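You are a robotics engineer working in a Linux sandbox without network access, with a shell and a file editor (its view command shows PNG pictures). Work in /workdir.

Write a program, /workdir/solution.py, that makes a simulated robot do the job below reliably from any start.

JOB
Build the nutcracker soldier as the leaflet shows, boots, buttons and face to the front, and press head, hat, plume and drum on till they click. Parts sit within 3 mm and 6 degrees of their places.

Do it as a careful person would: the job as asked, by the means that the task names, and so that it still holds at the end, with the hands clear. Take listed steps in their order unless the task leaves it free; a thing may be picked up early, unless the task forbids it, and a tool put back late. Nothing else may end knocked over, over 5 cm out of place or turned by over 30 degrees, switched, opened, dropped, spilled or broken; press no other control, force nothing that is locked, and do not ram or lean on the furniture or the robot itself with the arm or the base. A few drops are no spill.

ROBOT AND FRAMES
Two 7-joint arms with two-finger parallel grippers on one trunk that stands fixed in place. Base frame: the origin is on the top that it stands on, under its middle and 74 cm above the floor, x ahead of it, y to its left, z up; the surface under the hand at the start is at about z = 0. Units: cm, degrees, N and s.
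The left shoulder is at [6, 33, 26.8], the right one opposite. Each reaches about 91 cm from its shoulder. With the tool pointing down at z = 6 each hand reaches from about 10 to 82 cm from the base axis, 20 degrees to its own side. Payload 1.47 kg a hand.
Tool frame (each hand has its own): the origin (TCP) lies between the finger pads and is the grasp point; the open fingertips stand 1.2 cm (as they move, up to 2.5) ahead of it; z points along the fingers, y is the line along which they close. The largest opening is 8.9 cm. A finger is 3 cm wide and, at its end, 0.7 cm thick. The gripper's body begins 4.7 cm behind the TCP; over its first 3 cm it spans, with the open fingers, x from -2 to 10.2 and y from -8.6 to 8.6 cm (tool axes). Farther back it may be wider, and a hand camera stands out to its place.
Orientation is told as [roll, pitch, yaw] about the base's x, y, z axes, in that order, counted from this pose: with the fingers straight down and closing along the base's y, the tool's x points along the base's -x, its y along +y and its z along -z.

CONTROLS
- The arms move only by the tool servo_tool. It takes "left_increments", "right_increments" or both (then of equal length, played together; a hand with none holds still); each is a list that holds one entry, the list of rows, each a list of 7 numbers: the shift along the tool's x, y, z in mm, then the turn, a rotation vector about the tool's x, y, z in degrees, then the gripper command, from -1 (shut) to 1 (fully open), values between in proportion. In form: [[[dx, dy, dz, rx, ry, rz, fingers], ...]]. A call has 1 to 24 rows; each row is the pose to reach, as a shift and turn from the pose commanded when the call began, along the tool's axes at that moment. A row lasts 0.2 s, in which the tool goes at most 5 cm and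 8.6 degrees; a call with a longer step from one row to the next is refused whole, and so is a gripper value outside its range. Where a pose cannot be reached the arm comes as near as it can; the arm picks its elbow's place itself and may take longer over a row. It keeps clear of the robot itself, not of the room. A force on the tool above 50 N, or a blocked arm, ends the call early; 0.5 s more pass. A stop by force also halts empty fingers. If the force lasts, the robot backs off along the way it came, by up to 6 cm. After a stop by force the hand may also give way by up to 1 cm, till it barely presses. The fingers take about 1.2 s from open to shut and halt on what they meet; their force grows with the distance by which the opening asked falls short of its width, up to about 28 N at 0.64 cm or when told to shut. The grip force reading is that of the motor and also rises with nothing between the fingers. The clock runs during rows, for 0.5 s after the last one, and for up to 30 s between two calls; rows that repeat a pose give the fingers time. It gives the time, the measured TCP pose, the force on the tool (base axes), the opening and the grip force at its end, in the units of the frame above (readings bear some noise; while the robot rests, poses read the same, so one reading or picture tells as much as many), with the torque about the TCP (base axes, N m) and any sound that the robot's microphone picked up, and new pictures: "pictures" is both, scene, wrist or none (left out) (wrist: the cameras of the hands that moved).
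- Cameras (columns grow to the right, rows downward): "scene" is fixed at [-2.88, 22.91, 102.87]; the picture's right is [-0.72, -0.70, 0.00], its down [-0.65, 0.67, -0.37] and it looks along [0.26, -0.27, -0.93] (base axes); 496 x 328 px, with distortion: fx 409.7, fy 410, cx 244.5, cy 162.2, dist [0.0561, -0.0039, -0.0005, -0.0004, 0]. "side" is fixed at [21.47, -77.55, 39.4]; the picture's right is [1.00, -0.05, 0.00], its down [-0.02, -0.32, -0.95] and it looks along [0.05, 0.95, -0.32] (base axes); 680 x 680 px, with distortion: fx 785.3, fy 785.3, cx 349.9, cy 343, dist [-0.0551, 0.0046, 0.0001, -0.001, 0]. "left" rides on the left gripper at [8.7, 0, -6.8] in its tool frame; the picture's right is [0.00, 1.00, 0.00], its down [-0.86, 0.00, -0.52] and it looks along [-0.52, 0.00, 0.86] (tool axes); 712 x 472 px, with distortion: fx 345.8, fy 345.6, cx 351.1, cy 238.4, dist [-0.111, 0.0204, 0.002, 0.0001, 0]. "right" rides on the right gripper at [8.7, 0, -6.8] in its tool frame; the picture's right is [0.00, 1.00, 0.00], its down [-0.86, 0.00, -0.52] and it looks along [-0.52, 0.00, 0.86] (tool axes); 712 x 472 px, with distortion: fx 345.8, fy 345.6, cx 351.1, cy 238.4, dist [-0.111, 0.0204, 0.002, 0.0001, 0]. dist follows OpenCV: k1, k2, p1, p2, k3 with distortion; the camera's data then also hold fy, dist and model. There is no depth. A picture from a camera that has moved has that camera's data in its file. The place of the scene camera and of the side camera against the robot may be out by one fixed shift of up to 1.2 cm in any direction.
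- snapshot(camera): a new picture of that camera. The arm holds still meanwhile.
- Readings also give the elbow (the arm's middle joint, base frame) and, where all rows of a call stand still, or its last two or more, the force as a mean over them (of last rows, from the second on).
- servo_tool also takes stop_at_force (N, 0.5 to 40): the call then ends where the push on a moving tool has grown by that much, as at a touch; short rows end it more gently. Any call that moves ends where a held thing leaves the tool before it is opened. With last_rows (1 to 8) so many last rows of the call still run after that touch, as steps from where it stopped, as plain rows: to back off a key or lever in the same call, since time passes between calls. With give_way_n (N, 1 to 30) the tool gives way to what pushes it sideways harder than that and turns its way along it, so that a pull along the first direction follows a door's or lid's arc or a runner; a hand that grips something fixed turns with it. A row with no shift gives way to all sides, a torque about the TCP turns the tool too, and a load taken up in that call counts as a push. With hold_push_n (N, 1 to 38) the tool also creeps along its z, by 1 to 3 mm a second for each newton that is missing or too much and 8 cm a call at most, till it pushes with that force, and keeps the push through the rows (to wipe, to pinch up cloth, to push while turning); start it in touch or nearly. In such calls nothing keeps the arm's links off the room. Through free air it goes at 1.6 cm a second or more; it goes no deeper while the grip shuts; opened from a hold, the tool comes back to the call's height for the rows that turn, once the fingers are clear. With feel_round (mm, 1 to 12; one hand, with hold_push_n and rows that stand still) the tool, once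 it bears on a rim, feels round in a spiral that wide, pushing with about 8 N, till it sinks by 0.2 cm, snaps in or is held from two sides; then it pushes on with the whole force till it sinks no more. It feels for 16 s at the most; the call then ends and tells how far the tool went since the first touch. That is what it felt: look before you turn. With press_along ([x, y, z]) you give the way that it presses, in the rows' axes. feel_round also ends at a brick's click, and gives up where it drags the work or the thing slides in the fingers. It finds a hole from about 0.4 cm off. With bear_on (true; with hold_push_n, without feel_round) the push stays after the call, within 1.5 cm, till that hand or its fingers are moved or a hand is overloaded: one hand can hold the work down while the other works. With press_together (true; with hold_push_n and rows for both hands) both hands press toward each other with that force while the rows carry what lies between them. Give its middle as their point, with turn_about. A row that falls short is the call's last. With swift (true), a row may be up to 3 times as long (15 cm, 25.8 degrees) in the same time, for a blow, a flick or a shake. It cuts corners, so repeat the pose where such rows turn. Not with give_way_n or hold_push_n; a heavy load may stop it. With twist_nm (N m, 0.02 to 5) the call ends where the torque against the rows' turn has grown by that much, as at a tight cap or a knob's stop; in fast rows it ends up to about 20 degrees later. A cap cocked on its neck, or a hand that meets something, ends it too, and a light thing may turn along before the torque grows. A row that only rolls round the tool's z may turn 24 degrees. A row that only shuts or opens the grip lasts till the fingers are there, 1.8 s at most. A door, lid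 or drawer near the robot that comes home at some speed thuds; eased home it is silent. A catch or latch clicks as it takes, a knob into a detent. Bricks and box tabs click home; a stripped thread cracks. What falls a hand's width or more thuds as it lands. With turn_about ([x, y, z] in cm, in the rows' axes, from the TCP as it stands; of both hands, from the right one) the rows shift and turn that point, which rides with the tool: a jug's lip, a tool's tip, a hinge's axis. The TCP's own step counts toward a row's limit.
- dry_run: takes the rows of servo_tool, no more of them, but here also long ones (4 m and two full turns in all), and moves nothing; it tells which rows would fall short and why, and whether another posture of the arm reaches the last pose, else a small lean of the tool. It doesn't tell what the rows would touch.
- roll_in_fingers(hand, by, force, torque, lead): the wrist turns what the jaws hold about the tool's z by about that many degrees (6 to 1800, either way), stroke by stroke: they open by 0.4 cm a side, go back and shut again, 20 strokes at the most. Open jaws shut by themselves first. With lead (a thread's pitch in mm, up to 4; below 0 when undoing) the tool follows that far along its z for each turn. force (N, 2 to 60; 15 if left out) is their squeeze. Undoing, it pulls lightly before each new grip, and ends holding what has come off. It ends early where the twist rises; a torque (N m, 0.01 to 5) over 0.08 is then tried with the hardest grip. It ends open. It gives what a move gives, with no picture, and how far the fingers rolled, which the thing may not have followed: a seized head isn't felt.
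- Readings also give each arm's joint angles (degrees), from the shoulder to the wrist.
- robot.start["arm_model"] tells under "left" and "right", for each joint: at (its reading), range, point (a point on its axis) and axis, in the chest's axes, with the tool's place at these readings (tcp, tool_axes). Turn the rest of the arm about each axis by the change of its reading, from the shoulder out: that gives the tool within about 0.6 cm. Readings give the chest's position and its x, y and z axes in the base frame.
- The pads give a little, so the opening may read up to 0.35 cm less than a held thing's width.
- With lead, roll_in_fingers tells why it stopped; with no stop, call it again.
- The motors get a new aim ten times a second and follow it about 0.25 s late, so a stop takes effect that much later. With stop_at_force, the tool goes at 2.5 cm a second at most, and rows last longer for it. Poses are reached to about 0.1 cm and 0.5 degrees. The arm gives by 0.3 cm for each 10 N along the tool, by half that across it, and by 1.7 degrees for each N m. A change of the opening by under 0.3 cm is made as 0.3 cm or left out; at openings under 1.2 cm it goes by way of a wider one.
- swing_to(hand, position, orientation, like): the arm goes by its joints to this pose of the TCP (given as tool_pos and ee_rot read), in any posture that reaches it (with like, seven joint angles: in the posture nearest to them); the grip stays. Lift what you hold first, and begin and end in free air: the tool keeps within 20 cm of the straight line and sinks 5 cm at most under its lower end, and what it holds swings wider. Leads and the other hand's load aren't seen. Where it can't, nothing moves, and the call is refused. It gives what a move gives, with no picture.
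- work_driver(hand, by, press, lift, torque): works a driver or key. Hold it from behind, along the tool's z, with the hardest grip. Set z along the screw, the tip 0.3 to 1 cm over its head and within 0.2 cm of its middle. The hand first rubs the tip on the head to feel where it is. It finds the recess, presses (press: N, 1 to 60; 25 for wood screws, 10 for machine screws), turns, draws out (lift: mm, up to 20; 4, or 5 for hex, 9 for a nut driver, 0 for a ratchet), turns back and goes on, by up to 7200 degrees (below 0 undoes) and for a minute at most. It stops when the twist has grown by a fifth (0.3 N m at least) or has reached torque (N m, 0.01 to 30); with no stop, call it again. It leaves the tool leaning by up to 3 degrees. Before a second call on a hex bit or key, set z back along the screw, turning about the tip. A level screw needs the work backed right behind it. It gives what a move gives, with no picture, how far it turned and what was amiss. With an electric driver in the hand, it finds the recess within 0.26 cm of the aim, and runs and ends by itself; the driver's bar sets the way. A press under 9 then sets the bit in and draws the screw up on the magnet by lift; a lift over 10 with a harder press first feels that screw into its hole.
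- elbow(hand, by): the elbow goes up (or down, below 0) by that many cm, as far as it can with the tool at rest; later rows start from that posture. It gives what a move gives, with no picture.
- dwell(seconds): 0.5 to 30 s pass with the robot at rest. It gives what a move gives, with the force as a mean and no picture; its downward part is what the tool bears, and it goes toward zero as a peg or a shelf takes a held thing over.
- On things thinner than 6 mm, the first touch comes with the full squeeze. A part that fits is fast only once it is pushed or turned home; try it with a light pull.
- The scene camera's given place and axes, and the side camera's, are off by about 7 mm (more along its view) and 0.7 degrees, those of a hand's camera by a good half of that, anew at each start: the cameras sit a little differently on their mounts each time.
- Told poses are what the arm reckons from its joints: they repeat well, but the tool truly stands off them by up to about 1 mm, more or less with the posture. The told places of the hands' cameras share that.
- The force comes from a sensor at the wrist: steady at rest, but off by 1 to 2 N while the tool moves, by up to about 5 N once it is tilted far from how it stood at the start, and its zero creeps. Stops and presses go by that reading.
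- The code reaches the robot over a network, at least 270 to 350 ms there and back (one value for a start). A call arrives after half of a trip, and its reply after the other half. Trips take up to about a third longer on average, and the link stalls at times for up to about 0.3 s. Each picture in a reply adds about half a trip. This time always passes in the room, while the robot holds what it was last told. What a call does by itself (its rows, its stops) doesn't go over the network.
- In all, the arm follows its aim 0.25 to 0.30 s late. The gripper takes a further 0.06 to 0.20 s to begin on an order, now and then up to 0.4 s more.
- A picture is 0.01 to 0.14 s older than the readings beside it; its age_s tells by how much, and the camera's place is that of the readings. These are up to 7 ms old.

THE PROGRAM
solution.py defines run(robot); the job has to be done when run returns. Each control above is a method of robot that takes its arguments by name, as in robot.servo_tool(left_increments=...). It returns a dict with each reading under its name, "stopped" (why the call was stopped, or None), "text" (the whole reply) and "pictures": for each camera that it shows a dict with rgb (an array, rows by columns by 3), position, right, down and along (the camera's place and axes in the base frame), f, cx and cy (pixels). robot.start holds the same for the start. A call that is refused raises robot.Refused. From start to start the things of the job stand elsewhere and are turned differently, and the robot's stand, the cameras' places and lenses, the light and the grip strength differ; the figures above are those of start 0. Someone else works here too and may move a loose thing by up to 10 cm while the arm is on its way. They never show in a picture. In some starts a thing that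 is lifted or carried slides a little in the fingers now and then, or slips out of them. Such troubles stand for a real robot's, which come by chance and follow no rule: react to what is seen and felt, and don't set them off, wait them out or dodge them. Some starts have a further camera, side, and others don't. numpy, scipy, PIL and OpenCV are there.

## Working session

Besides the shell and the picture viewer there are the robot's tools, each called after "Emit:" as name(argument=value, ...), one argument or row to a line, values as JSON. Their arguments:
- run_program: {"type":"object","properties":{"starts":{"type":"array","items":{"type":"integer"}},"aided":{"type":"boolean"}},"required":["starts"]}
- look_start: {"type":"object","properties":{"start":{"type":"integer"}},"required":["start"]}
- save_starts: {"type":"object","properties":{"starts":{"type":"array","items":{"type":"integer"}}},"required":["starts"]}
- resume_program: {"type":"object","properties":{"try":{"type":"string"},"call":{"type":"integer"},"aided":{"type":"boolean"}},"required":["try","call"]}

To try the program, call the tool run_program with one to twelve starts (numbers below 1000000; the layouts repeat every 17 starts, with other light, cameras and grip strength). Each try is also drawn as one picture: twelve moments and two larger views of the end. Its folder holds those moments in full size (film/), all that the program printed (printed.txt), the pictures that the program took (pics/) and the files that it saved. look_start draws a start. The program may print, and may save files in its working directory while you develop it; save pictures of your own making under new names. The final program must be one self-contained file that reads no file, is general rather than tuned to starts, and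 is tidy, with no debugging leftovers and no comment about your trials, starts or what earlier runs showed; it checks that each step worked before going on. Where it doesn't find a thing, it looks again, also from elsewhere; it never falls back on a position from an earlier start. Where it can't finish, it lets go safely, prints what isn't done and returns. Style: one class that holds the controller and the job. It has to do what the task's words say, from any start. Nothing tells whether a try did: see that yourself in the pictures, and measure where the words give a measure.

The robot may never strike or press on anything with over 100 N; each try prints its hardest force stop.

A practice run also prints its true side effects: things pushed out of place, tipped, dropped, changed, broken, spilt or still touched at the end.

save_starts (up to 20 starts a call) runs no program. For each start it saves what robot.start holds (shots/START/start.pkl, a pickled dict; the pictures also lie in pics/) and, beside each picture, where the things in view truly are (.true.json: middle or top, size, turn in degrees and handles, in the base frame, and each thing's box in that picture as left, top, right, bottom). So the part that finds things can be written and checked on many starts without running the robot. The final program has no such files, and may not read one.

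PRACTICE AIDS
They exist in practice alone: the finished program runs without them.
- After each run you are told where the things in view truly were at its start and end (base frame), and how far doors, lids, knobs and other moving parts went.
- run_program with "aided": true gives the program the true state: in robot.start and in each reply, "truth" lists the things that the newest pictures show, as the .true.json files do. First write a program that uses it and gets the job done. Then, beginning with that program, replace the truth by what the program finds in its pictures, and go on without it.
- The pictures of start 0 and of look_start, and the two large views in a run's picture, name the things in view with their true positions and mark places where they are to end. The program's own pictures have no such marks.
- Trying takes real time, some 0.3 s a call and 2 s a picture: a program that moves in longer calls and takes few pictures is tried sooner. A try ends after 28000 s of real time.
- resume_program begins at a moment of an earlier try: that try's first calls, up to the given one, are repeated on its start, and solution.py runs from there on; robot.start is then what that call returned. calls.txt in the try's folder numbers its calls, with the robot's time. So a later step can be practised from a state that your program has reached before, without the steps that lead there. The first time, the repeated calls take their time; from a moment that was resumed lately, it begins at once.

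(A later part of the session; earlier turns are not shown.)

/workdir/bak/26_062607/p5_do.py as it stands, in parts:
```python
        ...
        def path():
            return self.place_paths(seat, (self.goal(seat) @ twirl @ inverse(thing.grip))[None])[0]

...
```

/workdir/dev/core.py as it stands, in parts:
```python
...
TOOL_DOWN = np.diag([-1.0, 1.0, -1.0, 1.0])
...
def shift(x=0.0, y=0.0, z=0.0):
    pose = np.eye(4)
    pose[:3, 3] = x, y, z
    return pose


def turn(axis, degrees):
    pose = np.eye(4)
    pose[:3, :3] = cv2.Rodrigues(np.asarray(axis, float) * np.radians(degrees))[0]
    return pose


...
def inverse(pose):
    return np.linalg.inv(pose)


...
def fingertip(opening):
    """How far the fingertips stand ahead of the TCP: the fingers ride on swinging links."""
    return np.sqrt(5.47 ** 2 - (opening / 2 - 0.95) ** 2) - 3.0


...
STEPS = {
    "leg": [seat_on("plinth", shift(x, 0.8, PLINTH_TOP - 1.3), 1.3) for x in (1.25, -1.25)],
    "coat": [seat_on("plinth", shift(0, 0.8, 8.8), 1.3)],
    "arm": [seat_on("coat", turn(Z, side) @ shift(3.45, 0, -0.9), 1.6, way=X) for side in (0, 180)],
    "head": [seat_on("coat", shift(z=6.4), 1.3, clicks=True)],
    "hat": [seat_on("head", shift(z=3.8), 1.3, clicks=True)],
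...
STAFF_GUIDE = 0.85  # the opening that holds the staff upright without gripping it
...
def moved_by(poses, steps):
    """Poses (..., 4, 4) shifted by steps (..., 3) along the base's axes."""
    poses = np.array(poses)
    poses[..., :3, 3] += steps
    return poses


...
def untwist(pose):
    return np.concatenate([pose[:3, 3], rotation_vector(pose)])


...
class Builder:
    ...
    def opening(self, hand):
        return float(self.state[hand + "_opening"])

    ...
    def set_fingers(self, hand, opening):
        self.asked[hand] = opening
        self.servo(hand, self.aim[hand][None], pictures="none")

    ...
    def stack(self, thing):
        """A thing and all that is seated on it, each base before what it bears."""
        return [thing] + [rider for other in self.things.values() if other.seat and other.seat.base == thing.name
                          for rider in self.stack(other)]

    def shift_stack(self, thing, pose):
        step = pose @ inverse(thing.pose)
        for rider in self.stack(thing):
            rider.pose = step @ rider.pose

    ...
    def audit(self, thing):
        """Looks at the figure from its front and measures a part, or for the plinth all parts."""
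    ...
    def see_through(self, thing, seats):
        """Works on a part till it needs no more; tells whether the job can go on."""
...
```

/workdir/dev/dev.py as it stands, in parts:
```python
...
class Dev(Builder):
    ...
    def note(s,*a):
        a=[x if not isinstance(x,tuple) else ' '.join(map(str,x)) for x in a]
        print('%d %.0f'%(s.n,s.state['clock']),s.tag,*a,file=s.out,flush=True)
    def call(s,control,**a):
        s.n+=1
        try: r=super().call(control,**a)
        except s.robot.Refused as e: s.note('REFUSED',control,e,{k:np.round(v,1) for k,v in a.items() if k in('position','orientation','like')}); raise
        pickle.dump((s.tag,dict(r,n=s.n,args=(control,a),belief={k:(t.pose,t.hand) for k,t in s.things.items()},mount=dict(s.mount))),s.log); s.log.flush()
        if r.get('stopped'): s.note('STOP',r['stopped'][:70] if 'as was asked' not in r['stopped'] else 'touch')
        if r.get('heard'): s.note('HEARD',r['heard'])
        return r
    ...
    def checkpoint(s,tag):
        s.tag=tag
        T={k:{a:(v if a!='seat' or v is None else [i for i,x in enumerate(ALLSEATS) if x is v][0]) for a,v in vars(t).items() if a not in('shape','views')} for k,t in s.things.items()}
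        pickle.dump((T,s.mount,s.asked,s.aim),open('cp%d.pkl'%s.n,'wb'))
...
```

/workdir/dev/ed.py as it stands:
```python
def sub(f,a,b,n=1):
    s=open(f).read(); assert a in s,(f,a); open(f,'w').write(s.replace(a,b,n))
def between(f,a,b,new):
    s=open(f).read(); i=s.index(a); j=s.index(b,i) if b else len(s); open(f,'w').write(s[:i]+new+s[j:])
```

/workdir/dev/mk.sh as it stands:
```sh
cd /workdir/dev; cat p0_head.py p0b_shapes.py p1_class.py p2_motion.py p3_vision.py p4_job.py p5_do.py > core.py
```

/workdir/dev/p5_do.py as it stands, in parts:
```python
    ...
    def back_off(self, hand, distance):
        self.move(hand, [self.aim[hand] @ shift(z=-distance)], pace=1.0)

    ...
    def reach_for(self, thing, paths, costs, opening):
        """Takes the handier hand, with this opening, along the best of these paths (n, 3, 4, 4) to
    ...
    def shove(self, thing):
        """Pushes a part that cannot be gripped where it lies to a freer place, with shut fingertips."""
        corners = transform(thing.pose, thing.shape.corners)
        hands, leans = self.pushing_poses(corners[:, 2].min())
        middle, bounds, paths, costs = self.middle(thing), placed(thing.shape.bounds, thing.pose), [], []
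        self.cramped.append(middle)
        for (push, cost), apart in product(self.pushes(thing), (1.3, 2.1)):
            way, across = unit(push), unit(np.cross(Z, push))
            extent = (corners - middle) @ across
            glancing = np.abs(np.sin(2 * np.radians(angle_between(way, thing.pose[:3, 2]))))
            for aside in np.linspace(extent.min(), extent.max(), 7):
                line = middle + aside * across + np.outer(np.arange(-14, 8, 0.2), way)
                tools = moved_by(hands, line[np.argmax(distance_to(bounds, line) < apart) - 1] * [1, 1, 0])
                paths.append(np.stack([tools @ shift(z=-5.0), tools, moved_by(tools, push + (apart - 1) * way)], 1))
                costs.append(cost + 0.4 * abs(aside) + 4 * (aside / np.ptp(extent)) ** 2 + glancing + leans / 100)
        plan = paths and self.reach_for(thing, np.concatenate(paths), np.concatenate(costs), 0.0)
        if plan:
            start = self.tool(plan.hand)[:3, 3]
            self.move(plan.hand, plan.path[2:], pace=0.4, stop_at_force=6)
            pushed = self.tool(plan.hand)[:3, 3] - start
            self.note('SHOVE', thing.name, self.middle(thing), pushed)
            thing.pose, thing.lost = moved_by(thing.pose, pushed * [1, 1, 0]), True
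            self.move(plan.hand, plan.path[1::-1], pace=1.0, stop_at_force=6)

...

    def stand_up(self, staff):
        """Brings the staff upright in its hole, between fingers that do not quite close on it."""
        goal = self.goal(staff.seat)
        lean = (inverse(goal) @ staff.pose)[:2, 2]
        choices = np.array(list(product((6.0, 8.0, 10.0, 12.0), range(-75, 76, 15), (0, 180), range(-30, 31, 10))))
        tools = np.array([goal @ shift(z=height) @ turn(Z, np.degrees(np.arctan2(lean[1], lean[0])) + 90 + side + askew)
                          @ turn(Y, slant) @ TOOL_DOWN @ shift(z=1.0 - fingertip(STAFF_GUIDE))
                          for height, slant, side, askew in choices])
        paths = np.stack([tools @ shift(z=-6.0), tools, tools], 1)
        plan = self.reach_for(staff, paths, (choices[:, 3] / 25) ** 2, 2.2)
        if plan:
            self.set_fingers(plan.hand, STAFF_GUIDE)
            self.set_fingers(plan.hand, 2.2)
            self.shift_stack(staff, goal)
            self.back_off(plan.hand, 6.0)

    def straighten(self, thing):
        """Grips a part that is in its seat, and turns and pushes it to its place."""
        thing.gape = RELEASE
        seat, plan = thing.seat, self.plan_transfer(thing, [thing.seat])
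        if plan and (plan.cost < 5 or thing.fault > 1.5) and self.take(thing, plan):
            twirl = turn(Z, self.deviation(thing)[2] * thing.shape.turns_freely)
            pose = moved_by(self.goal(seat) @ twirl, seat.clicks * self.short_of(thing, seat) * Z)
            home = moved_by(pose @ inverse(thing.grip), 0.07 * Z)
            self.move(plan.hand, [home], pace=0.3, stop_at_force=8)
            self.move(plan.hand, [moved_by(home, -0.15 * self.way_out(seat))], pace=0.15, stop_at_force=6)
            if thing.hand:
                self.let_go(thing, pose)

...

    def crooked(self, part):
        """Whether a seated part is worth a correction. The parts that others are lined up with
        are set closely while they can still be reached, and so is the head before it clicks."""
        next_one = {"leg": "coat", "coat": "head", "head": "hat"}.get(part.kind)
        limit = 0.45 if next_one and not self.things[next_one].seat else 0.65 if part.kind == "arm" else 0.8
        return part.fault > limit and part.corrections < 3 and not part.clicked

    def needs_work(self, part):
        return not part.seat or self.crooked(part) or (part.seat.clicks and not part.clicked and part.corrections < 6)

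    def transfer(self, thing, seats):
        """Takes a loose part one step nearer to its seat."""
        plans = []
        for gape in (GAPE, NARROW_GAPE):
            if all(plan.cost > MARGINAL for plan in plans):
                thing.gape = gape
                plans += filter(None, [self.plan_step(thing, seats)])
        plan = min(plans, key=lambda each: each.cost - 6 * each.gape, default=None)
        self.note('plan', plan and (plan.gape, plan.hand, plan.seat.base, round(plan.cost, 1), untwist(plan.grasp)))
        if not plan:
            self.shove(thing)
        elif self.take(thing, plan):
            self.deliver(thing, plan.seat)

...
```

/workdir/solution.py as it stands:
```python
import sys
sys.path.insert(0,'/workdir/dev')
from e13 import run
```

```bash
cd /workdir/dev; cat > e.py <<'EOF'
from ed import *
f='p5_do.py'
between(f,"    def stand_up(self","    def straighten(self",'''    def stand_up(self, staff):
        """Brings the staff upright in its hole, between fingers that do not quite close on it."""
        goal = self.goal(staff.seat)
        lean = (inverse(goal) @ staff.pose)[:2, 2]
        against = goal @ turn(Z, np.degrees(np.arctan2(lean[1], lean[0]))) @ shift(-0.08)
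        choices = np.array(list(product((6.0, 8.0, 10.0, 12.0), range(-75, 76, 15), (90, 270), range(-30, 31, 10))))
        tools = np.array([against @ shift(z=height) @ turn(Z, side + askew) @ turn(Y, slant) @ TOOL_DOWN
                          @ shift(z=1.0 - fingertip(STAFF_GUIDE)) for height, slant, side, askew in choices])
        paths = np.stack([tools @ shift(z=-6.0), tools, tools], 1)
        plan = self.reach_for(staff, paths, (choices[:, 3] / 25) ** 2 + 0.4 * (12 - choices[:, 0]), 2.2)
        if plan:
            self.note('standup', np.round(untwist(inverse(against) @ plan.path[1] @ shift(z=fingertip(STAFF_GUIDE) - 1.0))[2]), np.round(plan.path[1][2, 2], 2))
            self.set_fingers(plan.hand, STAFF_GUIDE)
            self.note('guide', self.opening(plan.hand))
            self.set_fingers(plan.hand, 2.2)
            self.shift_stack(staff, goal)
            self.back_off(plan.hand, 6.0)

''')
between(f,"    def crooked(self","    def needs_work(self",'''    def crooked(self, part):
        """Whether a seated part is worth a correction. The parts that others are lined up with
        are set closely while they can still be reached, and so are those that sag in their holes."""
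        next_one = {"leg": "coat", "coat": "head", "head": "hat"}.get(part.kind)
        limit = 0.45 if next_one and not self.things[next_one].seat else 0.55 if part.kind in ("arm", "staff") else 0.8
        return part.fault > limit and part.corrections < (7 if part.kind == "staff" else 3) and not part.clicked

''')
sub(f,'''        if not plan:
            self.shove(thing)
''','''        if not plan:
            self.shove(thing)
            thing.lost = True
''')
sub(f,"thing.pose, thing.lost = moved_by(thing.pose, pushed * [1, 1, 0]), True","thing.pose = moved_by(thing.pose, pushed * [1, 1, 0])")
EOF
python e.py; sh mk.sh; cat res.py; cat stub.py; cat chk.py
```

```text
"""final truth of a run, judged in the plinth's frame"""
from rp import *
def judge(run):
    L=loadp(run); T={}
    for t,r in L[1:]:
        seen={}
        for q in r.get('truth') or []: seen.setdefault(kind_of(q['name']),[]).append(q)
        for k,v in seen.items():
            if k and len(v)>=(2 if k in('leg','arm') else 1): T[k]=v
    P=T['plinth'][0]; F=shift(*P['centre'][:2])@turn(Z,P['yaw']); G={'plinth':F}; out=[]
    for k,seats in STEPS.items():
        for s in seats:
            G[k]=g=G[s.base]@s.offset; c=transform(g,[*OFF.get(k,(0,0)),SHAPES[k].height/2])
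            q=min(T[k],key=lambda q:np.linalg.norm(c-q['centre'])); d=F[:3,:3].T@(q['centre']-c)
            y=0 if SHAPES[k].turns_freely else wrap(q['yaw']-np.degrees(np.arctan2(g[1,0],g[0,0])))
            if np.linalg.norm(d)>.17 or abs(y)>1.5 or q['tilt']>1: out.append('%s%s y%.0f t%.0f'%(k,np.round(d,1),y,q['tilt']))
    N=open(f'/workdir/runs/{run}/notes.txt').read()
    ev={w:N.count(w) for w in ('SLID','DROPPED','recover','put failed','take failed','gone','REFUSED','thud','snap') if N.count(w)}
    print(run,'n%d t%.0f'%(L[-1][1]['n'],[r['clock'] for _,r in L[1:] if 'clock' in r][-1]),ev,'; '.join(out))
if __name__=='__main__':
    for a in sys.argv[1:]:
        for f in sorted(glob.glob(f'/workdir/runs/{a}*')): judge(os.path.basename(f))
import sys
sys.path.insert(0,'/workdir/dev')
from dev import run
"""stdin lines: start px py pyaw | leg x y yaw | leg | coat | arm | arm | staff x y | head x y yaw | hat x y | plume x y | drum x y"""
from rp import *
for line in sys.stdin:
    if not line.strip(): continue
    f=[list(map(float,p.split())) for p in line.split('|')]
    names=['leg','leg','coat','arm','arm','staff','head','hat','plume','drum']; T={}
    for k,v in zip(names,f[1:]): T.setdefault(k,[]).append(v)
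    F=shift(*f[0][1:3])@turn(Z,f[0][3]); G={'plinth':F}; out=[]
    for k,seats in STEPS.items():
        for s in seats:
            G[k]=g=G[s.base]@s.offset; c=transform(g,[*OFF.get(k,(0,0)),SHAPES[k].height/2])
            q=min(T[k],key=lambda q:np.linalg.norm(c[:2]-q[:2])); d=np.linalg.norm(q[:2]-c[:2])
            y=wrap(q[2]-np.degrees(np.arctan2(g[1,0],g[0,0]))) if len(q)>2 else 0
            out.append('%s %.2f%s'%(k,d,'/%.0f'%y if len(q)>2 else ''))
    print(int(f[0][0]),' '.join(out))
```

```bash
cd /workdir/dev; cat > e14.py <<'EOF'
"""plain starts: lean the staff on purpose after the build and let the program right it; >=1000: drop injection"""
from dev import *
import dev,e11
class L(Dev):
    tiltby=None
    def goal(s,seat):
        g=super().goal(seat)
        return g@s.tiltby if s.tiltby is not None and seat is STEPS['staff'][0] else g
    def measure(s,part,views):
        super().measure(part,views)
        if part.kind=='staff':
            s.note('TRUE staff',[(q['centre'],q['tilt']) for q in s.state.get('truth') or [] if 'staff' in q['name']])
    def build(s):
        super().build(); t=s.things['staff']; rng=np.random.default_rng(s.n)
        for k in range(3*bool(t.seat)):
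            s.checkpoint('lean'); R=turn(Z,rng.uniform(0,360)); s.tiltby=R@turn(X,2.4)@inverse(R)
            s.stand_up(t); s.tiltby=None; t.corrections=0; s.call('dwell',seconds=20.0); s.audit(t)
            if s.needs_work(t): s.see_through(t,[t.seat])
            s.call('dwell',seconds=30.0); s.note('after 30 s'); s.audit(t)
        super().build()
def run(robot):
    import os
    dev.run(robot,e11.E if int(os.getcwd().split('start')[-1])>=1000 else L)
EOF
sed 's/from dev import run/from e14 import run/' stub.py > ../solution.py; cat ../solution.py; python -c "import e14"
```

```text
import sys
sys.path.insert(0,'/workdir/dev')
from e14 import run
```

Emit:
run_program(
  starts=[109,106,103,101,105,1002,1004,1005,1008,1009],
  aided=true,
)

```text
start 109: the program ran to its end; ended at 1828 s after 552 calls; force stops 0; side effects: none; picture: runs/026_start109/film.png
truly, at the start (base frame, cm): nutcracker plinth middle [32.6, -1.9, 1.6], turned -59.0 degrees; booted leg middle [53.6, 24.4, 1.5], turned -86.0 degrees; booted leg middle [41.9, 12.5, 4.8], turned 40.0 degrees; soldier coat middle [11.5, -20.6, 3.9], turned 179.0 degrees; soldier arm middle [22.7, 13.2, 3.7], turned -65.0 degrees; soldier arm middle [19.9, 4.5, 3.7], turned -151.0 degrees; gilt staff middle [42.2, 24.7, 8.3], turned -81.0 degrees; soldier head middle [20.8, -21.1, 1.9], turned 167.0 degrees; soldier hat middle [42.6, -15.8, 1.9], turned -72.0 degrees; hat plume middle [41.1, 30.5, 3.2], turned -81.0 degrees; toy drum middle [34.4, -21.1, 1.4], turned 66.0 degrees; nutcracker leaflet middle [58.8, -4.6, 13.3], turned -91.0 degrees; drying rack middle [34.7, 26.4, 1.2], turned -81.0 degrees; art brush middle [39.0, 48.2, 12.6], turned -72.0 degrees; art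 brush middle [40.0, 48.8, 12.6], turned -40.0 degrees; art brush middle [40.5, 50.5, 12.6], turned 8.0 degrees
truly, at the end (base frame, cm): nutcracker plinth middle [32.8, -1.8, 1.6], turned -58.0 degrees; booted leg middle [33.7, -2.8, 5.3], turned -59.0 degrees; booted leg middle [32.3, -0.6, 5.3], turned -59.0 degrees; soldier coat middle [33.4, -1.4, 12.7], turned -58.0 degrees; soldier arm middle [32.0, 0.9, 11.6], turned 123.0 degrees; soldier arm middle [34.8, -3.7, 11.6], turned -59.0 degrees; gilt staff middle [28.8, 2.3, 8.2], turned 122.0 degrees; soldier head middle [33.2, -1.6, 17.8], turned -58.0 degrees; soldier hat middle [33.4, -1.4, 20.9], turned -160.0 degrees; hat plume middle [33.4, -1.4, 23.6], turned 152.0 degrees; toy drum middle [32.7, -7.0, 3.2], turned 97.0 degrees
The soldier is built.
real 1624 cpu 167 mem 231

start 106: the program ran to its end; ended at 2241 s after 687 calls; force stops 0; side effects: none; picture: runs/026_start106/film.png
truly, at the start (base frame, cm): nutcracker plinth middle [31.6, -3.6, 1.6], turned -79.0 degrees; booted leg middle [26.4, 11.3, 1.0], turned 36.0 degrees; booted leg middle [18.1, -10.6, 4.8], turned -72.0 degrees; soldier coat middle [5.6, -10.5, 3.9], turned 127.0 degrees; soldier arm middle [20.3, 35.3, 3.7], turned 57.0 degrees; soldier arm middle [11.2, 20.7, 3.7], turned -139.0 degrees; gilt staff middle [34.3, 21.2, 8.3], turned -85.0 degrees; soldier head middle [13.4, -21.9, 2.6], turned -58.0 degrees; soldier hat middle [29.8, -16.7, 1.9], turned -145.0 degrees; hat plume middle [33.7, 27.1, 3.2], turned -85.0 degrees; toy drum middle [26.1, -31.9, 1.4], turned -174.0 degrees; nutcracker leaflet middle [52.3, -3.5, 13.3], turned -98.0 degrees; drying rack middle [27.0, 23.5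, 1.2], turned -85.0 degrees; art brush middle [34.0, 48.2, 12.6], turned -72.0 degrees; art brush middle [35.0, 48.8, 12.6], turned -40.0 degrees; art brush middle [35.5, 50.5, 12.6], turned 8.0 degrees
truly, at the end (base frame, cm): nutcracker plinth middle [31.6, -3.7, 1.6], turned -79.0 degrees; booted leg middle [31.7, -2.4, 5.3], turned -77.0 degrees; booted leg middle [32.2, -4.9, 5.3], turned -78.0 degrees; soldier coat middle [32.4, -3.6, 12.7], turned -77.0 degrees; soldier arm middle [33.1, -6.2, 11.6], turned -78.0 degrees; soldier arm middle [32.0, -1.0, 11.6], turned 105.0 degrees; gilt staff middle [29.5, 1.4, 8.2], turned -80.0 degrees; soldier head middle [32.2, -3.6, 17.8], turned -76.0 degrees; soldier hat middle [32.4, -3.6, 20.9], turned -147.0 degrees; hat plume middle [32.4, -3.6, 23.6], turned 164.0 degrees; toy drum middle [29.7, -8.4, 3.2], turned -107.0 degrees
The soldier is built.
real 1931 cpu 201 mem 234

start 103: the program ran to its end; ended at 2000 s after 633 calls; force stops 0; side effects: none; picture: runs/026_start103/film.png
truly, at the start (base frame, cm): nutcracker plinth middle [38.7, -1.9, 1.6], turned -80.0 degrees; booted leg middle [46.2, 21.0, 1.1], turned 170.0 degrees; booted leg middle [18.6, 22.6, 4.8], turned -32.0 degrees; soldier coat middle [13.8, 5.1, 3.9], turned -91.0 degrees; soldier arm middle [21.7, 6.0, 3.7], turned 104.0 degrees; soldier arm middle [29.1, 38.7, 3.7], turned 48.0 degrees; gilt staff middle [42.2, 25.1, 8.3], turned -88.0 degrees; soldier head middle [25.3, -11.0, 1.9], turned -147.0 degrees; soldier hat middle [40.5, -14.4, 1.9], turned -161.0 degrees; hat plume middle [41.8, 30.9, 3.2], turned -88.0 degrees; toy drum middle [29.6, -22.5, 1.4], turned -117.0 degrees; nutcracker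 leaflet middle [57.6, 7.2, 13.3], turned -89.0 degrees; drying rack middle [34.9, 27.7, 1.2], turned -88.0 degrees; wood stain tin middle [36.5, -44.0, 5.9], turned -105.0 degrees; art brush middle [39.0, 53.2, 12.6], turned -72.0 degrees; art brush middle [40.0, 53.8, 12.6], turned -40.0 degrees
truly, at the end (base frame, cm): nutcracker plinth middle [38.7, -1.9, 1.6], turned -80.0 degrees; booted leg middle [39.2, -3.0, 5.3], turned -80.0 degrees; booted leg middle [38.7, -0.6, 5.3], turned -80.0 degrees; soldier coat middle [39.5, -1.7, 12.7], turned -80.0 degrees; soldier arm middle [39.0, 1.0, 11.6], turned 99.0 degrees; soldier arm middle [40.0, -4.3, 11.6], turned -81.0 degrees; gilt staff middle [36.4, 3.6, 8.2], turned 56.0 degrees; soldier head middle [39.2, -1.8, 17.8], turned -79.0 degrees; soldier hat middle [39.5, -1.7, 20.9], turned 91.0 degrees; hat plume middle [39.5, -1.7, 23.6], turned 25.0 degrees; toy drum middle [36.7, -6.6, 3.2], turned 119.0 degrees
The soldier is built.
real 1820 cpu 239 mem 263

start 101: the program ran to its end; ended at 2252 s after 672 calls; force stops 0; side effects: none; picture: runs/026_start101/film.png
truly, at the start (base frame, cm): nutcracker plinth middle [20.3, -2.7, 1.6], turned 157.0 degrees; booted leg middle [19.6, 13.9, 1.0], turned -1.0 degrees; booted leg middle [35.7, 35.7, 1.0], turned 161.0 degrees; soldier coat middle [11.7, 12.1, 3.9], turned -93.0 degrees; soldier arm middle [5.0, 14.3, 3.7], turned -119.0 degrees; soldier arm middle [48.1, 31.7, 3.7], turned 125.0 degrees; gilt staff middle [34.1, 21.1, 8.3], turned -98.0 degrees; soldier head middle [24.5, -14.8, 2.6], turned -125.0 degrees; soldier hat middle [35.3, -10.9, 1.9], turned -75.0 degrees; hat plume middle [34.8, 27.0,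 3.2], turned -98.0 degrees; toy drum middle [19.5, -22.2, 1.4], turned -113.0 degrees; nutcracker leaflet middle [52.2, 5.2, 13.3], turned -84.0 degrees; drying rack middle [27.4, 24.9, 1.2], turned -98.0 degrees; art brush middle [34.0, 53.2, 12.6], turned -72.0 degrees; art brush middle [35.0, 53.8, 12.6], turned -40.0 degrees; art brush middle [35.5, 55.5, 12.6], turned 8.0 degrees
truly, at the end (base frame, cm): nutcracker plinth middle [20.4, -2.7, 1.6], turned 158.0 degrees; booted leg middle [19.1, -2.5, 5.3], turned 159.0 degrees; booted leg middle [21.4, -3.5, 5.3], turned 157.0 degrees; soldier coat middle [20.0, -3.5, 12.7], turned 158.0 degrees; soldier arm middle [17.6, -2.4, 11.6], turned 158.0 degrees; soldier arm middle [22.5, -4.6, 11.6], turned -23.0 degrees; gilt staff middle [26.0, -3.7, 8.2], turned 143.0 degrees; soldier head middle [20.2, -3.2, 17.8], turned 157.0 degrees; soldier hat middle [20.0, -3.5, 20.9], turned 155.0 degrees; hat plume middle [20.0, -3.5, 23.6], turned -97.0 degrees; toy drum middle [17.4, 1.5, 3.2], turned -75.0 degrees
The soldier is built.
real 2064 cpu 341 mem 296

start 105: the program ran to its end; ended at 1453 s after 431 calls; force stops 0; side effects: none; picture: runs/026_start105/film.png
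truly, at the start (base frame, cm): nutcracker plinth middle [34.3, 11.5, 1.6], turned 119.0 degrees; booted leg middle [45.9, 28.8, 1.1], turned -124.0 degrees; booted leg middle [29.0, 27.7, 4.8], turned 74.0 degrees; soldier coat middle [19.9, -18.1, 3.9], turned -44.0 degrees; soldier arm middle [46.7, 51.1, 3.7], turned 119.0 degrees; soldier arm middle [48.4, 45.0, 3.7], turned -19.0 degrees; gilt staff middle [41.8, 35.6, 8.3], turned -91.0 degrees; soldier head middle [25.2, -5.8, 1.9], turned 70.0 degrees; soldier hat middle [42.6, -3.8, 1.9], turned 138.0 degrees; hat plume middle [41.8, 41.5, 3.2], turned -91.0 degrees; toy drum middle [35.9, -16.7, 1.4], turned 6.0 degrees; nutcracker leaflet middle [64.1, 15.8, 13.3], turned -90.0 degrees; drying rack middle [34.7, 38.6, 1.2], turned -91.0 degrees; wood stain tin middle [41.5, -34.0, 5.9], turned -105.0 degrees; art brush middle [44.0, 63.2, 12.6], turned -72.0 degrees; art brush middle [45.0, 63.8, 12.6], turned -40.0 degrees
truly, at the end (base frame, cm): nutcracker plinth middle [34.5, 11.3, 1.6], turned 119.0 degrees; booted leg middle [34.9, 10.1, 5.3], turned 119.0 degrees; booted leg middle [33.6, 12.3, 5.3], turned 122.0 degrees; soldier coat middle [33.8, 10.9, 12.7], turned 119.0 degrees; soldier arm middle [32.4, 13.2, 11.6], turned 121.0 degrees; soldier arm middle [35.1, 8.5, 11.6], turned -61.0 degrees; gilt staff middle [38.3, 7.0, 8.2], turned -61.0 degrees; soldier head middle [34.0, 11.0, 17.8], turned 120.0 degrees; soldier hat middle [33.8, 10.9, 20.9], turned -102.0 degrees; hat plume middle [33.8, 10.9, 23.6], turned 75.0 degrees; toy drum middle [34.9, 16.4, 3.2], turned 66.0 degrees
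The soldier is built.
real 1491 cpu 222 mem 304

start 1002: the program ran to its end; ended at 1827 s after 423 calls; force stops 0; side effects: none; picture: runs/026_start1002/film.png
truly, at the start (base frame, cm): nutcracker plinth middle [20.3, -2.7, 1.6], turned 157.0 degrees; booted leg middle [19.6, 13.9, 1.0], turned -1.0 degrees; booted leg middle [35.7, 35.7, 1.0], turned 161.0 degrees; soldier coat middle [11.7, 12.1, 3.9], turned -93.0 degrees; soldier arm middle [5.0, 14.3, 3.7], turned -119.0 degrees; soldier arm middle [48.1, 31.7, 3.7], turned 125.0 degrees; gilt staff middle [34.1, 21.1, 8.3], turned -98.0 degrees; soldier head middle [24.5, -14.8, 2.6], turned -125.0 degrees; soldier hat middle [35.3, -10.9, 1.9], turned -75.0 degrees; hat plume middle [34.8, 27.0, 3.2], turned -98.0 degrees; toy drum middle [19.5, -22.2, 1.4], turned -113.0 degrees; nutcracker leaflet middle [52.2, 5.2, 13.3], turned -84.0 degrees; drying rack middle [27.4, 24.9, 1.2], turned -98.0 degrees; art brush middle [34.0, 53.2, 12.6], turned -72.0 degrees; art brush middle [35.0, 53.8, 12.6], turned -40.0 degrees; art brush middle [35.5, 55.5, 12.6], turned 8.0 degrees
truly, at the end (base frame, cm): nutcracker plinth middle [20.4, -2.6, 1.6], turned 157.0 degrees; booted leg middle [19.1, -2.4, 5.3], turned 159.0 degrees; booted leg middle [21.4, -3.4, 5.3], turned 158.0 degrees; soldier coat middle [20.0, -3.4, 12.7], turned 157.0 degrees; soldier arm middle [17.6, -2.3, 11.6], turned 157.0 degrees; soldier arm middle [45.3, 25.8, 0.9], turned -88.0 degrees; gilt staff middle [34.1, 21.1, 8.3], turned -98.0 degrees; soldier head middle [24.5, -14.8, 2.6], turned -125.0 degrees; soldier hat middle [35.3, -10.9, 1.9], turned -75.0 degrees; hat plume middle [34.7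, 26.9, 3.2], turned -98.0 degrees; toy drum middle [19.5, -22.2, 1.4], turned -113.0 degrees
Not done: staff, plume, hat, drum, head, other arm
real 2049 cpu 565 mem 299

start 1004: the program ran to its end; ended at 1600 s after 504 calls; force stops 0; side effects: none; picture: runs/026_start1004/film.png
truly, at the start (base frame, cm): nutcracker plinth middle [38.7, -1.9, 1.6], turned -80.0 degrees; booted leg middle [46.2, 21.0, 1.1], turned 170.0 degrees; booted leg middle [18.6, 22.6, 4.8], turned -32.0 degrees; soldier coat middle [13.8, 5.1, 3.9], turned -91.0 degrees; soldier arm middle [21.7, 6.0, 3.7], turned 104.0 degrees; soldier arm middle [29.1, 38.7, 3.7], turned 48.0 degrees; gilt staff middle [42.2, 25.1, 8.3], turned -88.0 degrees; soldier head middle [25.3, -11.0, 1.9], turned -147.0 degrees; soldier hat middle [40.5, -14.4, 1.9], turned -161.0 degrees; hat plume middle [41.8, 30.9, 3.2], turned -88.0 degrees; toy drum middle [29.6, -22.5, 1.4], turned -117.0 degrees; drying rack middle [34.9, 27.7, 1.2], turned -88.0 degrees; nutcracker leaflet middle [57.6, 7.2, 13.3], turned -89.0 degrees; wood stain tin middle [36.5, -44.0, 5.9], turned -105.0 degrees; art brush middle [39.0, 53.2, 12.6], turned -72.0 degrees; art brush middle [40.0, 53.8, 12.6], turned -40.0 degrees
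truly, at the end (base frame, cm): nutcracker plinth middle [34.0, -4.2, 1.6], turned -79.0 degrees; booted leg middle [34.5, -5.4, 5.3], turned -78.0 degrees; booted leg middle [34.0, -2.9, 5.3], turned -83.0 degrees; soldier coat middle [34.8, -4.0, 12.7], turned -81.0 degrees; soldier arm middle [34.3, -1.4, 11.6], turned 98.0 degrees; soldier arm middle [35.2, -6.6, 11.6], turned -81.0 degrees; gilt staff middle [31.7, 1.1, 8.2], turned 146.0 degrees; soldier head middle [34.5, -4.1, 17.8], turned -78.0 degrees; soldier hat middle [34.8, -4.0, 20.9], turned -29.0 degrees; hat plume middle [34.8, -4.0, 23.6], turned 43.0 degrees; toy drum middle [32.0, -8.9, 3.2], turned -46.0 degrees
The soldier is built.
real 1744 cpu 290 mem 299

start 1005: the program ran to its end; ended at 2558 s after 790 calls; force stops 0; side effects: none; picture: runs/026_start1005/film.png
truly, at the start (base frame, cm): nutcracker plinth middle [29.4, 5.1, 1.6], turned -149.0 degrees; booted leg middle [26.0, 45.7, 1.1], turned -149.0 degrees; booted leg middle [41.8, 41.3, 4.8], turned 42.0 degrees; soldier coat middle [23.9, -10.2, 3.9], turned -62.0 degrees; soldier arm middle [31.9, 18.0, 3.7], turned 148.0 degrees; soldier arm middle [37.7, 17.7, 3.7], turned 126.0 degrees; gilt staff middle [36.4, 28.6, 8.3], turned -82.0 degrees; soldier head middle [19.0, -18.7, 1.9], turned 132.0 degrees; soldier hat middle [34.8, -7.4, 1.9], turned -107.0 degrees; hat plume middle [35.4, 34.4, 3.2], turned -82.0 degrees; toy drum middle [39.5, -19.7, 1.4], turned -129.0 degrees; nutcracker leaflet middle [59.4, -0.8, 13.3], turned -87.0 degrees; drying rack middle [28.9, 30.5, 1.2], turned -82.0 degrees; wood stain tin middle [36.5, -39.0, 5.9], turned -105.0 degrees; art brush middle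 [39.0, 58.2, 12.6], turned -72.0 degrees; art brush middle [40.0, 58.8, 12.6], turned -40.0 degrees
truly, at the end (base frame, cm): nutcracker plinth middle [29.5, 5.1, 1.6], turned -149.0 degrees; booted leg middle [30.8, 5.5, 5.3], turned -149.0 degrees; booted leg middle [28.6, 4.2, 5.3], turned -149.0 degrees; soldier coat middle [30.0, 4.4, 12.7], turned -148.0 degrees; soldier arm middle [27.8, 2.9, 11.6], turned -146.0 degrees; soldier arm middle [32.2, 5.9, 11.6], turned 32.0 degrees; gilt staff middle [33.7, 9.0, 8.2], turned 109.0 degrees; soldier head middle [29.8, 4.6, 17.8], turned -147.0 degrees; soldier hat middle [30.0, 4.4, 20.9], turned -158.0 degrees; hat plume middle [30.0, 4.4, 23.6], turned -69.0 degrees; toy drum middle [24.4, 5.2, 3.2], turned 12.0 degrees
The soldier is built.
real 2307 cpu 408 mem 339

start 1008: the program ran to its end; ended at 2095 s after 624 calls; force stops 0; side effects: none; picture: runs/026_start1008/film.png
truly, at the start (base frame, cm): nutcracker plinth middle [35.5, -1.6, 1.6], turned -51.0 degrees; booted leg middle [18.5, 26.1, 2.3], turned 108.0 degrees; booted leg middle [45.1, 18.5, 4.8], turned 63.0 degrees; soldier coat middle [31.8, -35.5, 3.9], turned -39.0 degrees; soldier arm middle [15.0, 4.2, 3.7], turned -111.0 degrees; soldier arm middle [17.7, 17.1, 3.7], turned -109.0 degrees; gilt staff middle [38.1, 22.3, 8.3], turned -90.0 degrees; soldier head middle [24.2, -16.5, 2.6], turned -78.0 degrees; soldier hat middle [21.1, -6.4, 1.9], turned -91.0 degrees; hat plume middle [38.2, 28.3, 3.2], turned -90.0 degrees; toy drum middle [36.0, -18.3, 1.4], turned -80.0 degrees; drying rack middle [31.1, 25.4, 1.2], turned -90.0 degrees; art brush middle [39.0, 48.2, 12.6], turned -72.0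 degrees; art brush middle [40.0, 48.8, 12.6], turned -40.0 degrees; art brush middle [40.5, 50.5, 12.6], turned 8.0 degrees; nutcracker leaflet middle [58.3, 2.9, 13.3], turned -89.0 degrees
truly, at the end (base frame, cm): nutcracker plinth middle [35.5, -1.6, 1.6], turned -51.0 degrees; booted leg middle [36.6, -2.4, 5.3], turned -47.0 degrees; booted leg middle [35.0, -0.4, 5.3], turned -50.0 degrees; soldier coat middle [36.2, -1.1, 12.7], turned -51.0 degrees; soldier arm middle [37.9, -3.1, 11.6], turned -51.0 degrees; soldier arm middle [34.4, 1.0, 11.6], turned 130.0 degrees; gilt staff middle [31.0, 2.0, 8.2], turned 120.0 degrees; soldier head middle [36.0, -1.3, 17.8], turned -50.0 degrees; soldier hat middle [36.2, -1.1, 20.9], turned -80.0 degrees; hat plume middle [36.2, -1.1, 23.6], turned 62.0 degrees; toy drum middle [36.1, -6.7, 3.2], turned -73.0 degrees
The soldier is built.
real 2104 cpu 322 mem 298

start 1009: the program ran to its end; ended at 1686 s after 512 calls; force stops 0; side effects: none; picture: runs/026_start1009/film.png
truly, at the start (base frame, cm): nutcracker plinth middle [21.9, 6.6, 1.6], turned -43.0 degrees; booted leg middle [3.0, 10.1, 1.1], turned -59.0 degrees; booted leg middle [9.1, 22.6, 4.8], turned 51.0 degrees; soldier coat middle [-1.7, -13.6, 3.9], turned 137.0 degrees; soldier arm middle [39.3, 26.9, 3.7], turned -100.0 degrees; soldier arm middle [14.1, -10.5, 3.7], turned 150.0 degrees; gilt staff middle [30.7, 22.8, 8.3], turned -92.0 degrees; soldier head middle [16.8, -27.1, 1.9], turned -103.0 degrees; soldier hat middle [27.1, -7.2, 1.9], turned 5.0 degrees; hat plume middle [30.8, 28.7, 3.2], turned -92.0 degrees; toy drum middle [25.8, -22.4, 1.4], turned -103.0 degrees; nutcracker leaflet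 middle [50.2, -0.8, 13.3], turned -89.0 degrees; art brush middle [29.0, 48.2, 12.6], turned -72.0 degrees; art brush middle [30.0, 48.8, 12.6], turned -40.0 degrees; art brush middle [30.5, 50.5, 12.6], turned 8.0 degrees; art brush middle [29.8, 51.5, 12.5], turned 5.0 degrees
truly, at the end (base frame, cm): nutcracker plinth middle [21.9, 6.6, 1.6], turned -42.0 degrees; booted leg middle [23.0, 5.9, 5.3], turned -41.0 degrees; booted leg middle [21.1, 7.6, 5.3], turned -42.0 degrees; soldier coat middle [22.5, 7.2, 12.7], turned -42.0 degrees; soldier arm middle [24.5, 5.5, 11.6], turned -42.0 degrees; soldier arm middle [20.5, 9.0, 11.6], turned 139.0 degrees; gilt staff middle [16.9, 9.5, 8.2], turned 107.0 degrees; soldier head middle [22.3, 7.0, 17.8], turned -44.0 degrees; soldier hat middle [22.5, 7.2, 20.9], turned -10.0 degrees; hat plume middle [22.5, 7.2, 23.6], turned 77.0 degrees; toy drum middle [23.2, 1.6, 3.2], turned -175.0 degrees
The soldier is built.
real 1905 cpu 407 mem 302
```

```bash
cd /workdir/dev; export OMP_NUM_THREADS=1 OPENBLAS_NUM_THREADS=1; python res.py 026; for s in 109 106 103 101 105; do echo "== $s"; grep -E "standup|guide|audit staff|after 30|reach staff .* None" ../runs/026_start$s/notes.txt | sed -e 's/audit staff [0-9.]* \[[^]]*\]//' | awk '{ $1="";$2=""; printf "%s |", $0 } END {print ""}' | sed -e 's/  */ /g' -e 's/ s -\?0.0//g'; done
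```

```text
026_start1002 n423 t1826 {'DROPPED': 2, 'recover': 17, 'put failed': 2, 'thud': 1} leg[0. 0. 0.] y2 t0; arm[ 5.3  0.  -0. ] y-180 t1; head[ -8.5   9.1 -15.2] y78 t0; hat[-17.   1. -19.] y0 t0; plume[ -1.6 -33.5 -20.3] y0 t0; staff[  2.2 -26.    0.1] y0 t2; drum[-11.1  21.2  -1.8] y0 t0
026_start1004 n504 t1600 {'SLID': 1, 'DROPPED': 2, 'recover': 7, 'put failed': 2, 'snap': 8} leg[-0.  -0.1  0. ] y-4 t0; coat[-0.  0.  0.] y-2 t0; arm[-0.1 -0.1 -0. ] y-2 t1; arm[-0.1  0.  -0. ] y-3 t2
026_start1005 n790 t2558 {'SLID': 2, 'DROPPED': 10, 'recover': 18, 'put failed': 8, 'REFUSED': 3, 'thud': 5, 'snap': 7} arm[-0.   0.2  0. ] y3 t1; arm[-0.1 -0.1  0. ] y1 t2; head[0.  0.  0.1] y2 t0
026_start1008 n624 t2095 {'SLID': 2, 'DROPPED': 6, 'recover': 11, 'put failed': 6, 'take failed': 1, 'REFUSED': 5, 'thud': 6, 'snap': 7} leg[0.1 0.1 0. ] y4 t0; arm[ 0.   0.1 -0. ] y0 t2; arm[-0.1 -0.  -0. ] y1 t2
026_start1009 n512 t1686 {'SLID': 2, 'DROPPED': 3, 'recover': 7, 'put failed': 5, 'thud': 3, 'snap': 7} arm[-0.  0. -0.] y1 t3; head[0.  0.  0.1] y-2 t0
026_start101 n672 t2252 {'SLID': 1, 'DROPPED': 2, 'recover': 6, 'put failed': 2, 'REFUSED': 2, 'thud': 2, 'snap': 7} arm[ 0.1 -0.  -0. ] y0 t4; arm[-0.   0.2 -0. ] y-1 t3
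026_start103 n633 t2000 {'recover': 2, 'REFUSED': 2, 'snap': 8} arm[-0.1  0.1 -0. ] y-1 t2; arm[-0.2 -0.  -0. ] y-1 t3; staff[-0.2 -0.1 -0. ] y0 t1
026_start105 n431 t1453 {'recover': 1, 'snap': 7} leg[0.1 0.  0. ] y3 t0; arm[ 0.   0.1 -0. ] y2 t2; arm[-0.1  0.  -0. ] y0 t3
026_start106 n687 t2241 {'SLID': 3, 'DROPPED': 3, 'recover': 4, 'put failed': 3, 'take failed': 2, 'REFUSED': 1, 'thud': 1, 'snap': 7} leg[-0.  0.  0.] y2 t0; coat[0.1 0.  0. ] y2 t0; arm[ 0.1  0.2 -0. ] y1 t4; arm[ 0.1  0.1 -0. ] y4 t6; head[0.  0.  0.1] y3 t0; staff[ 0.2  0.1 -0. ] y0 t2
026_start109 n552 t1828 {'recover': 2, 'put failed': 2, 'REFUSED': 1, 'snap': 8} arm[ 0.  -0.1 -0. ] y-1 t2
== 109
 staff t 0.5 0.11 | next t 0.2 0.14 | next t 0.2 0.06 | lean standup 10.0 -0.7 | lean guide 0.81 | lean t 3.2 1.35 | staff standup 8.0 -0.71 | staff guide 0.81 | staff t 3.0 1.20 | staff standup 6.0 -0.71 | staff guide 0.81 | staff t 1.3 0.57 | staff standup 10.0 -0.71 | staff guide 0.76 | staff t 0.5 0.15 | staff after 30 s | staff t 0.5 0.19 | lean standup 10.0 -0.71 | lean guide 0.76 | lean t 3.0 1.27 | staff standup 8.0 -0.71 | staff guide 0.92 | staff t 0.7 0.25 | staff after 30 s | staff t 0.8 0.23 | lean standup 6.0 -0.7 | lean guide 0.89 | lean t 2.8 1.20 | staff standup 6.0 -0.71 | staff guide 0.76 | staff t 1.4 0.64 | staff standup 6.0 -0.71 | staff guide 0.97 | staff t 1.9 0.84 | staff standup 6.0 -0.71 | staff guide 0.92 | staff t 2.3 0.94 | staff standup 6.0 -0.71 | staff guide 0.81 | staff t 2.5 1.06 | staff standup 10.0 -0.71 | staff guide 0.84 | staff t 1.5 0.73 | staff standup 10.0 -0.71 | staff guide 0.81 | staff t 1.5 0.76 | staff standup 10.0 -0.71 | staff guide 0.84 | staff t 0.5 0.17 | staff after 30 s | staff t 0.6 0.27 | next t 0.9 0.36 | next t 0.2 0.08 |
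== 106
 staff t 1.5 0.69 | staff standup 10.0 -0.26 | staff guide 0.8 | staff t 0.2 0.11 | next t 0.2 0.19 | lean standup 10.0 -0.71 | lean guide 0.91 | lean t 2.7 1.22 | staff standup 6.0 -0.71 | staff guide 0.84 | staff t 2.0 0.85 | staff standup 10.0 -0.71 | staff guide 0.84 | staff t 2.2 1.08 | staff standup 6.0 -0.71 | staff guide 0.8 | staff t 2.0 0.84 | staff standup 6.0 -0.71 | staff guide 0.8 | staff t 1.4 0.69 | staff standup 6.0 -0.71 | staff guide 0.8 | staff t 2.1 0.84 | staff standup 10.0 -0.71 | staff guide 0.91 | staff t 1.7 0.77 | staff standup 10.0 -0.71 | staff guide 0.84 | staff t 1.4 0.41 | staff after 30 s | staff t 1.5 0.50 | lean standup 10.0 -0.51 | lean guide 0.87 | lean t 2.9 1.35 | staff standup 6.0 -0.71 | staff guide 0.8 | staff t 0.2 0.19 | staff after 30 s | staff t 0.2 0.12 | lean standup 10.0 -0.72 | lean guide 0.8 | lean t 2.1 0.85 | staff standup 10.0 -0.71 | staff guide 0.8 | staff t 3.0 1.18 | staff standup 8.0 -0.71 | staff guide 0.8 | staff t 1.8 0.81 | staff standup 10.0 -0.71 | staff guide 0.8 | staff t 1.6 0.74 | staff standup 10.0 -0.71 | staff guide 0.84 | staff t 1.6 0.82 | staff standup 6.0 -0.71 | staff guide 0.8 | staff t 2.2 0.91 | staff standup 6.0 -0.71 | staff guide 0.8 | staff t 2.9 1.20 | staff standup 6.0 -0.71 | staff guide 0.84 | staff t 1.7 0.71 | staff after 30 s | staff t 1.7 0.69 | next t 1.7 0.69 | next t 1.6 0.74 |
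== 103
 staff t 2.6 1.06 | staff standup 10.0 -0.26 | staff guide 0.77 | staff t 2.0 0.85 | staff standup 10.0 -0.71 | staff guide 0.92 | staff t 2.9 1.25 | staff standup 10.0 -0.5 | staff guide 0.88 | staff t 2.0 0.91 | staff standup 10.0 -0.71 | staff guide 0.77 | staff t 1.3 0.47 | next t 1.4 0.55 | staff standup 10.0 -0.5 | staff guide 0.92 | staff t 3.0 1.32 | staff standup 10.0 -0.26 | staff guide 0.84 | staff t 1.1 0.44 | next t 1.2 0.51 | next t 1.3 0.57 | staff standup 10.0 -0.5 | staff guide 0.79 | staff t 0.4 0.28 | next t 0.7 0.44 | next t 0.7 0.30 | lean standup 10.0 -0.5 | lean guide 0.77 | lean t 3.2 1.34 | staff standup 6.0 -0.26 | staff guide 0.92 | staff t 1.9 0.78 | staff standup 10.0 -0.26 | staff guide 0.88 | staff t 2.8 1.24 | staff standup 6.0 -0.71 | staff guide 0.97 | staff t 1.7 0.79 | staff standup 10.0 -0.5 | staff guide 0.79 | staff t 0.3 0.13 | staff after 30 s | staff t 0.4 0.11 | lean standup 10.0 -0.7 | lean guide 0.79 | lean t 2.9 1.32 | staff standup 8.0 -0.71 | staff guide 0.77 | staff t 3.7 1.47 | staff standup 6.0 -0.71 | staff guide 0.77 | staff t 2.0 0.92 | staff standup 10.0 -0.71 | staff guide 0.92 | staff t 3.0 1.23 | staff standup 10.0 -0.5 | staff guide 0.84 | staff t 0.5 0.16 | staff after 30 s | staff t 0.3 0.14 | lean standup 10.0 -0.5 | lean guide 0.88 | lean t 2.9 1.29 | staff standup 10.0 -0.5 | staff guide 0.97 | staff t 2.3 1.00 | staff standup 10.0 -0.5 | staff guide 0.88 | staff t 2.5 1.11 | staff standup 10.0 -0.5 | staff guide 0.79 | staff t 2.8 1.18 | staff standup 10.0 -0.5 | staff guide 0.79 | staff t 2.3 1.02 | staff standup 6.0 -0.71 | staff guide 0.77 | staff t 3.1 1.18 | staff standup 10.0 -0.5 | staff guide 0.77 | staff t 3.3 1.34 | staff standup 8.0 -0.26 | staff guide 0.92 | staff t 2.5 1.08 | staff after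 30 s | staff t 1.9 0.84 | next t 1.5 0.68 |
== 101
 staff t 2.8 1.26 | staff standup 6.0 -0.5 | staff guide 0.8 | staff t 2.0 0.81 | staff standup 10.0 -0.5 | staff guide 0.8 | staff t 2.1 0.91 | staff standup 10.0 -0.71 | staff guide 0.8 | staff t 0.6 0.17 | next t 0.2 0.14 | next t 0.1 0.16 | lean standup 6.0 -0.51 | lean guide 0.8 | lean t 2.7 1.24 | staff standup 10.0 -0.26 | staff guide 0.8 | staff t 3.1 1.25 | staff standup 10.0 -0.71 | staff guide 0.8 | staff t 2.2 0.91 | staff standup 10.0 -0.5 | staff guide 0.8 | staff t 3.4 1.38 | staff standup 8.0 -0.71 | staff guide 0.8 | staff t 1.1 0.58 | staff standup 10.0 -0.71 | staff guide 0.8 | staff t 2.5 1.07 | staff standup 10.0 -0.71 | staff guide 0.8 | staff t 1.8 0.83 | staff standup 10.0 -0.71 | staff guide 0.76 | staff t 2.2 0.94 | staff after 30 s | staff t 2.1 0.91 | lean standup 12.0 -0.96 | lean guide 1.32 | lean t 3.1 1.30 | staff standup 8.0 -0.71 | staff guide 0.84 | staff t 2.2 0.99 | staff standup 10.0 -0.71 | staff guide 0.92 | staff t 2.6 1.07 | staff standup 10.0 -0.71 | staff guide 0.84 | staff t 2.0 0.92 | staff standup 6.0 -0.71 | staff guide 0.88 | staff t 2.1 0.86 | staff standup 10.0 -0.26 | staff guide 0.76 | staff t 2.0 0.80 | staff standup 10.0 -0.71 | staff guide 0.92 | staff t 1.2 0.59 | staff standup 10.0 -0.71 | staff guide 0.88 | staff t 3.4 1.44 | staff after 30 s | staff t 3.4 1.36 | lean standup 10.0 -0.68 | lean guide 0.76 | lean t 3.2 1.32 | staff standup 8.0 -0.71 | staff guide 0.92 | staff t 2.7 1.20 | staff standup 6.0 -0.5 | staff guide 0.88 | staff t 2.4 0.95 | staff standup 10.0 -0.71 | staff guide 0.76 | staff t 1.2 0.64 | staff standup 10.0 -0.71 | staff guide 0.92 | staff t 2.2 0.95 | staff standup 10.0 -0.71 | staff guide 0.88 | staff t 3.3 1.31 | staff standup 8.0 -0.71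 | staff guide 0.92 | staff t 2.4 1.03 | staff standup 10.0 -0.71 | staff guide 0.88 | staff t 0.2 0.07 | staff after 30 s | staff t 0.2 0.12 | next t 0.2 0.15 |
== 105
 staff t 2.8 1.11 | staff standup 10.0 -0.71 | staff guide 0.81 | staff t 0.4 0.19 | next t 0.1 0.11 | next t 0.2 0.11 | lean standup 10.0 -0.71 | lean guide 0.81 | lean t 3.2 1.24 | staff standup 6.0 -0.71 | staff guide 0.81 | staff t 1.7 0.83 | staff standup 10.0 -0.71 | staff guide 0.81 | staff t 0.9 0.35 | staff after 30 s | staff t 0.9 0.40 | lean standup 10.0 -0.71 | lean guide 0.81 | lean t 3.2 1.26 | staff standup 8.0 -0.71 | staff guide 0.75 | staff t 1.9 0.87 | staff standup 6.0 -0.71 | staff guide 0.75 | staff t 1.8 0.74 | staff standup 6.0 -0.71 | staff guide 0.92 | staff t 1.4 0.64 | staff standup 6.0 -0.71 | staff guide 0.88 | staff t 2.0 0.85 | staff standup 10.0 -0.71 | staff guide 0.96 | staff t 1.9 0.81 | staff standup 10.0 -0.71 | staff guide 0.88 | staff t 0.5 0.17 | staff after 30 s | staff t 0.4 0.11 | lean standup 10.0 -0.71 | lean guide 0.81 | lean t 3.1 1.37 | staff standup 6.0 -0.71 | staff guide 0.81 | staff t 0.4 0.15 | staff after 30 s | staff t 0.2 0.14 | next t 0.5 0.37 |
```

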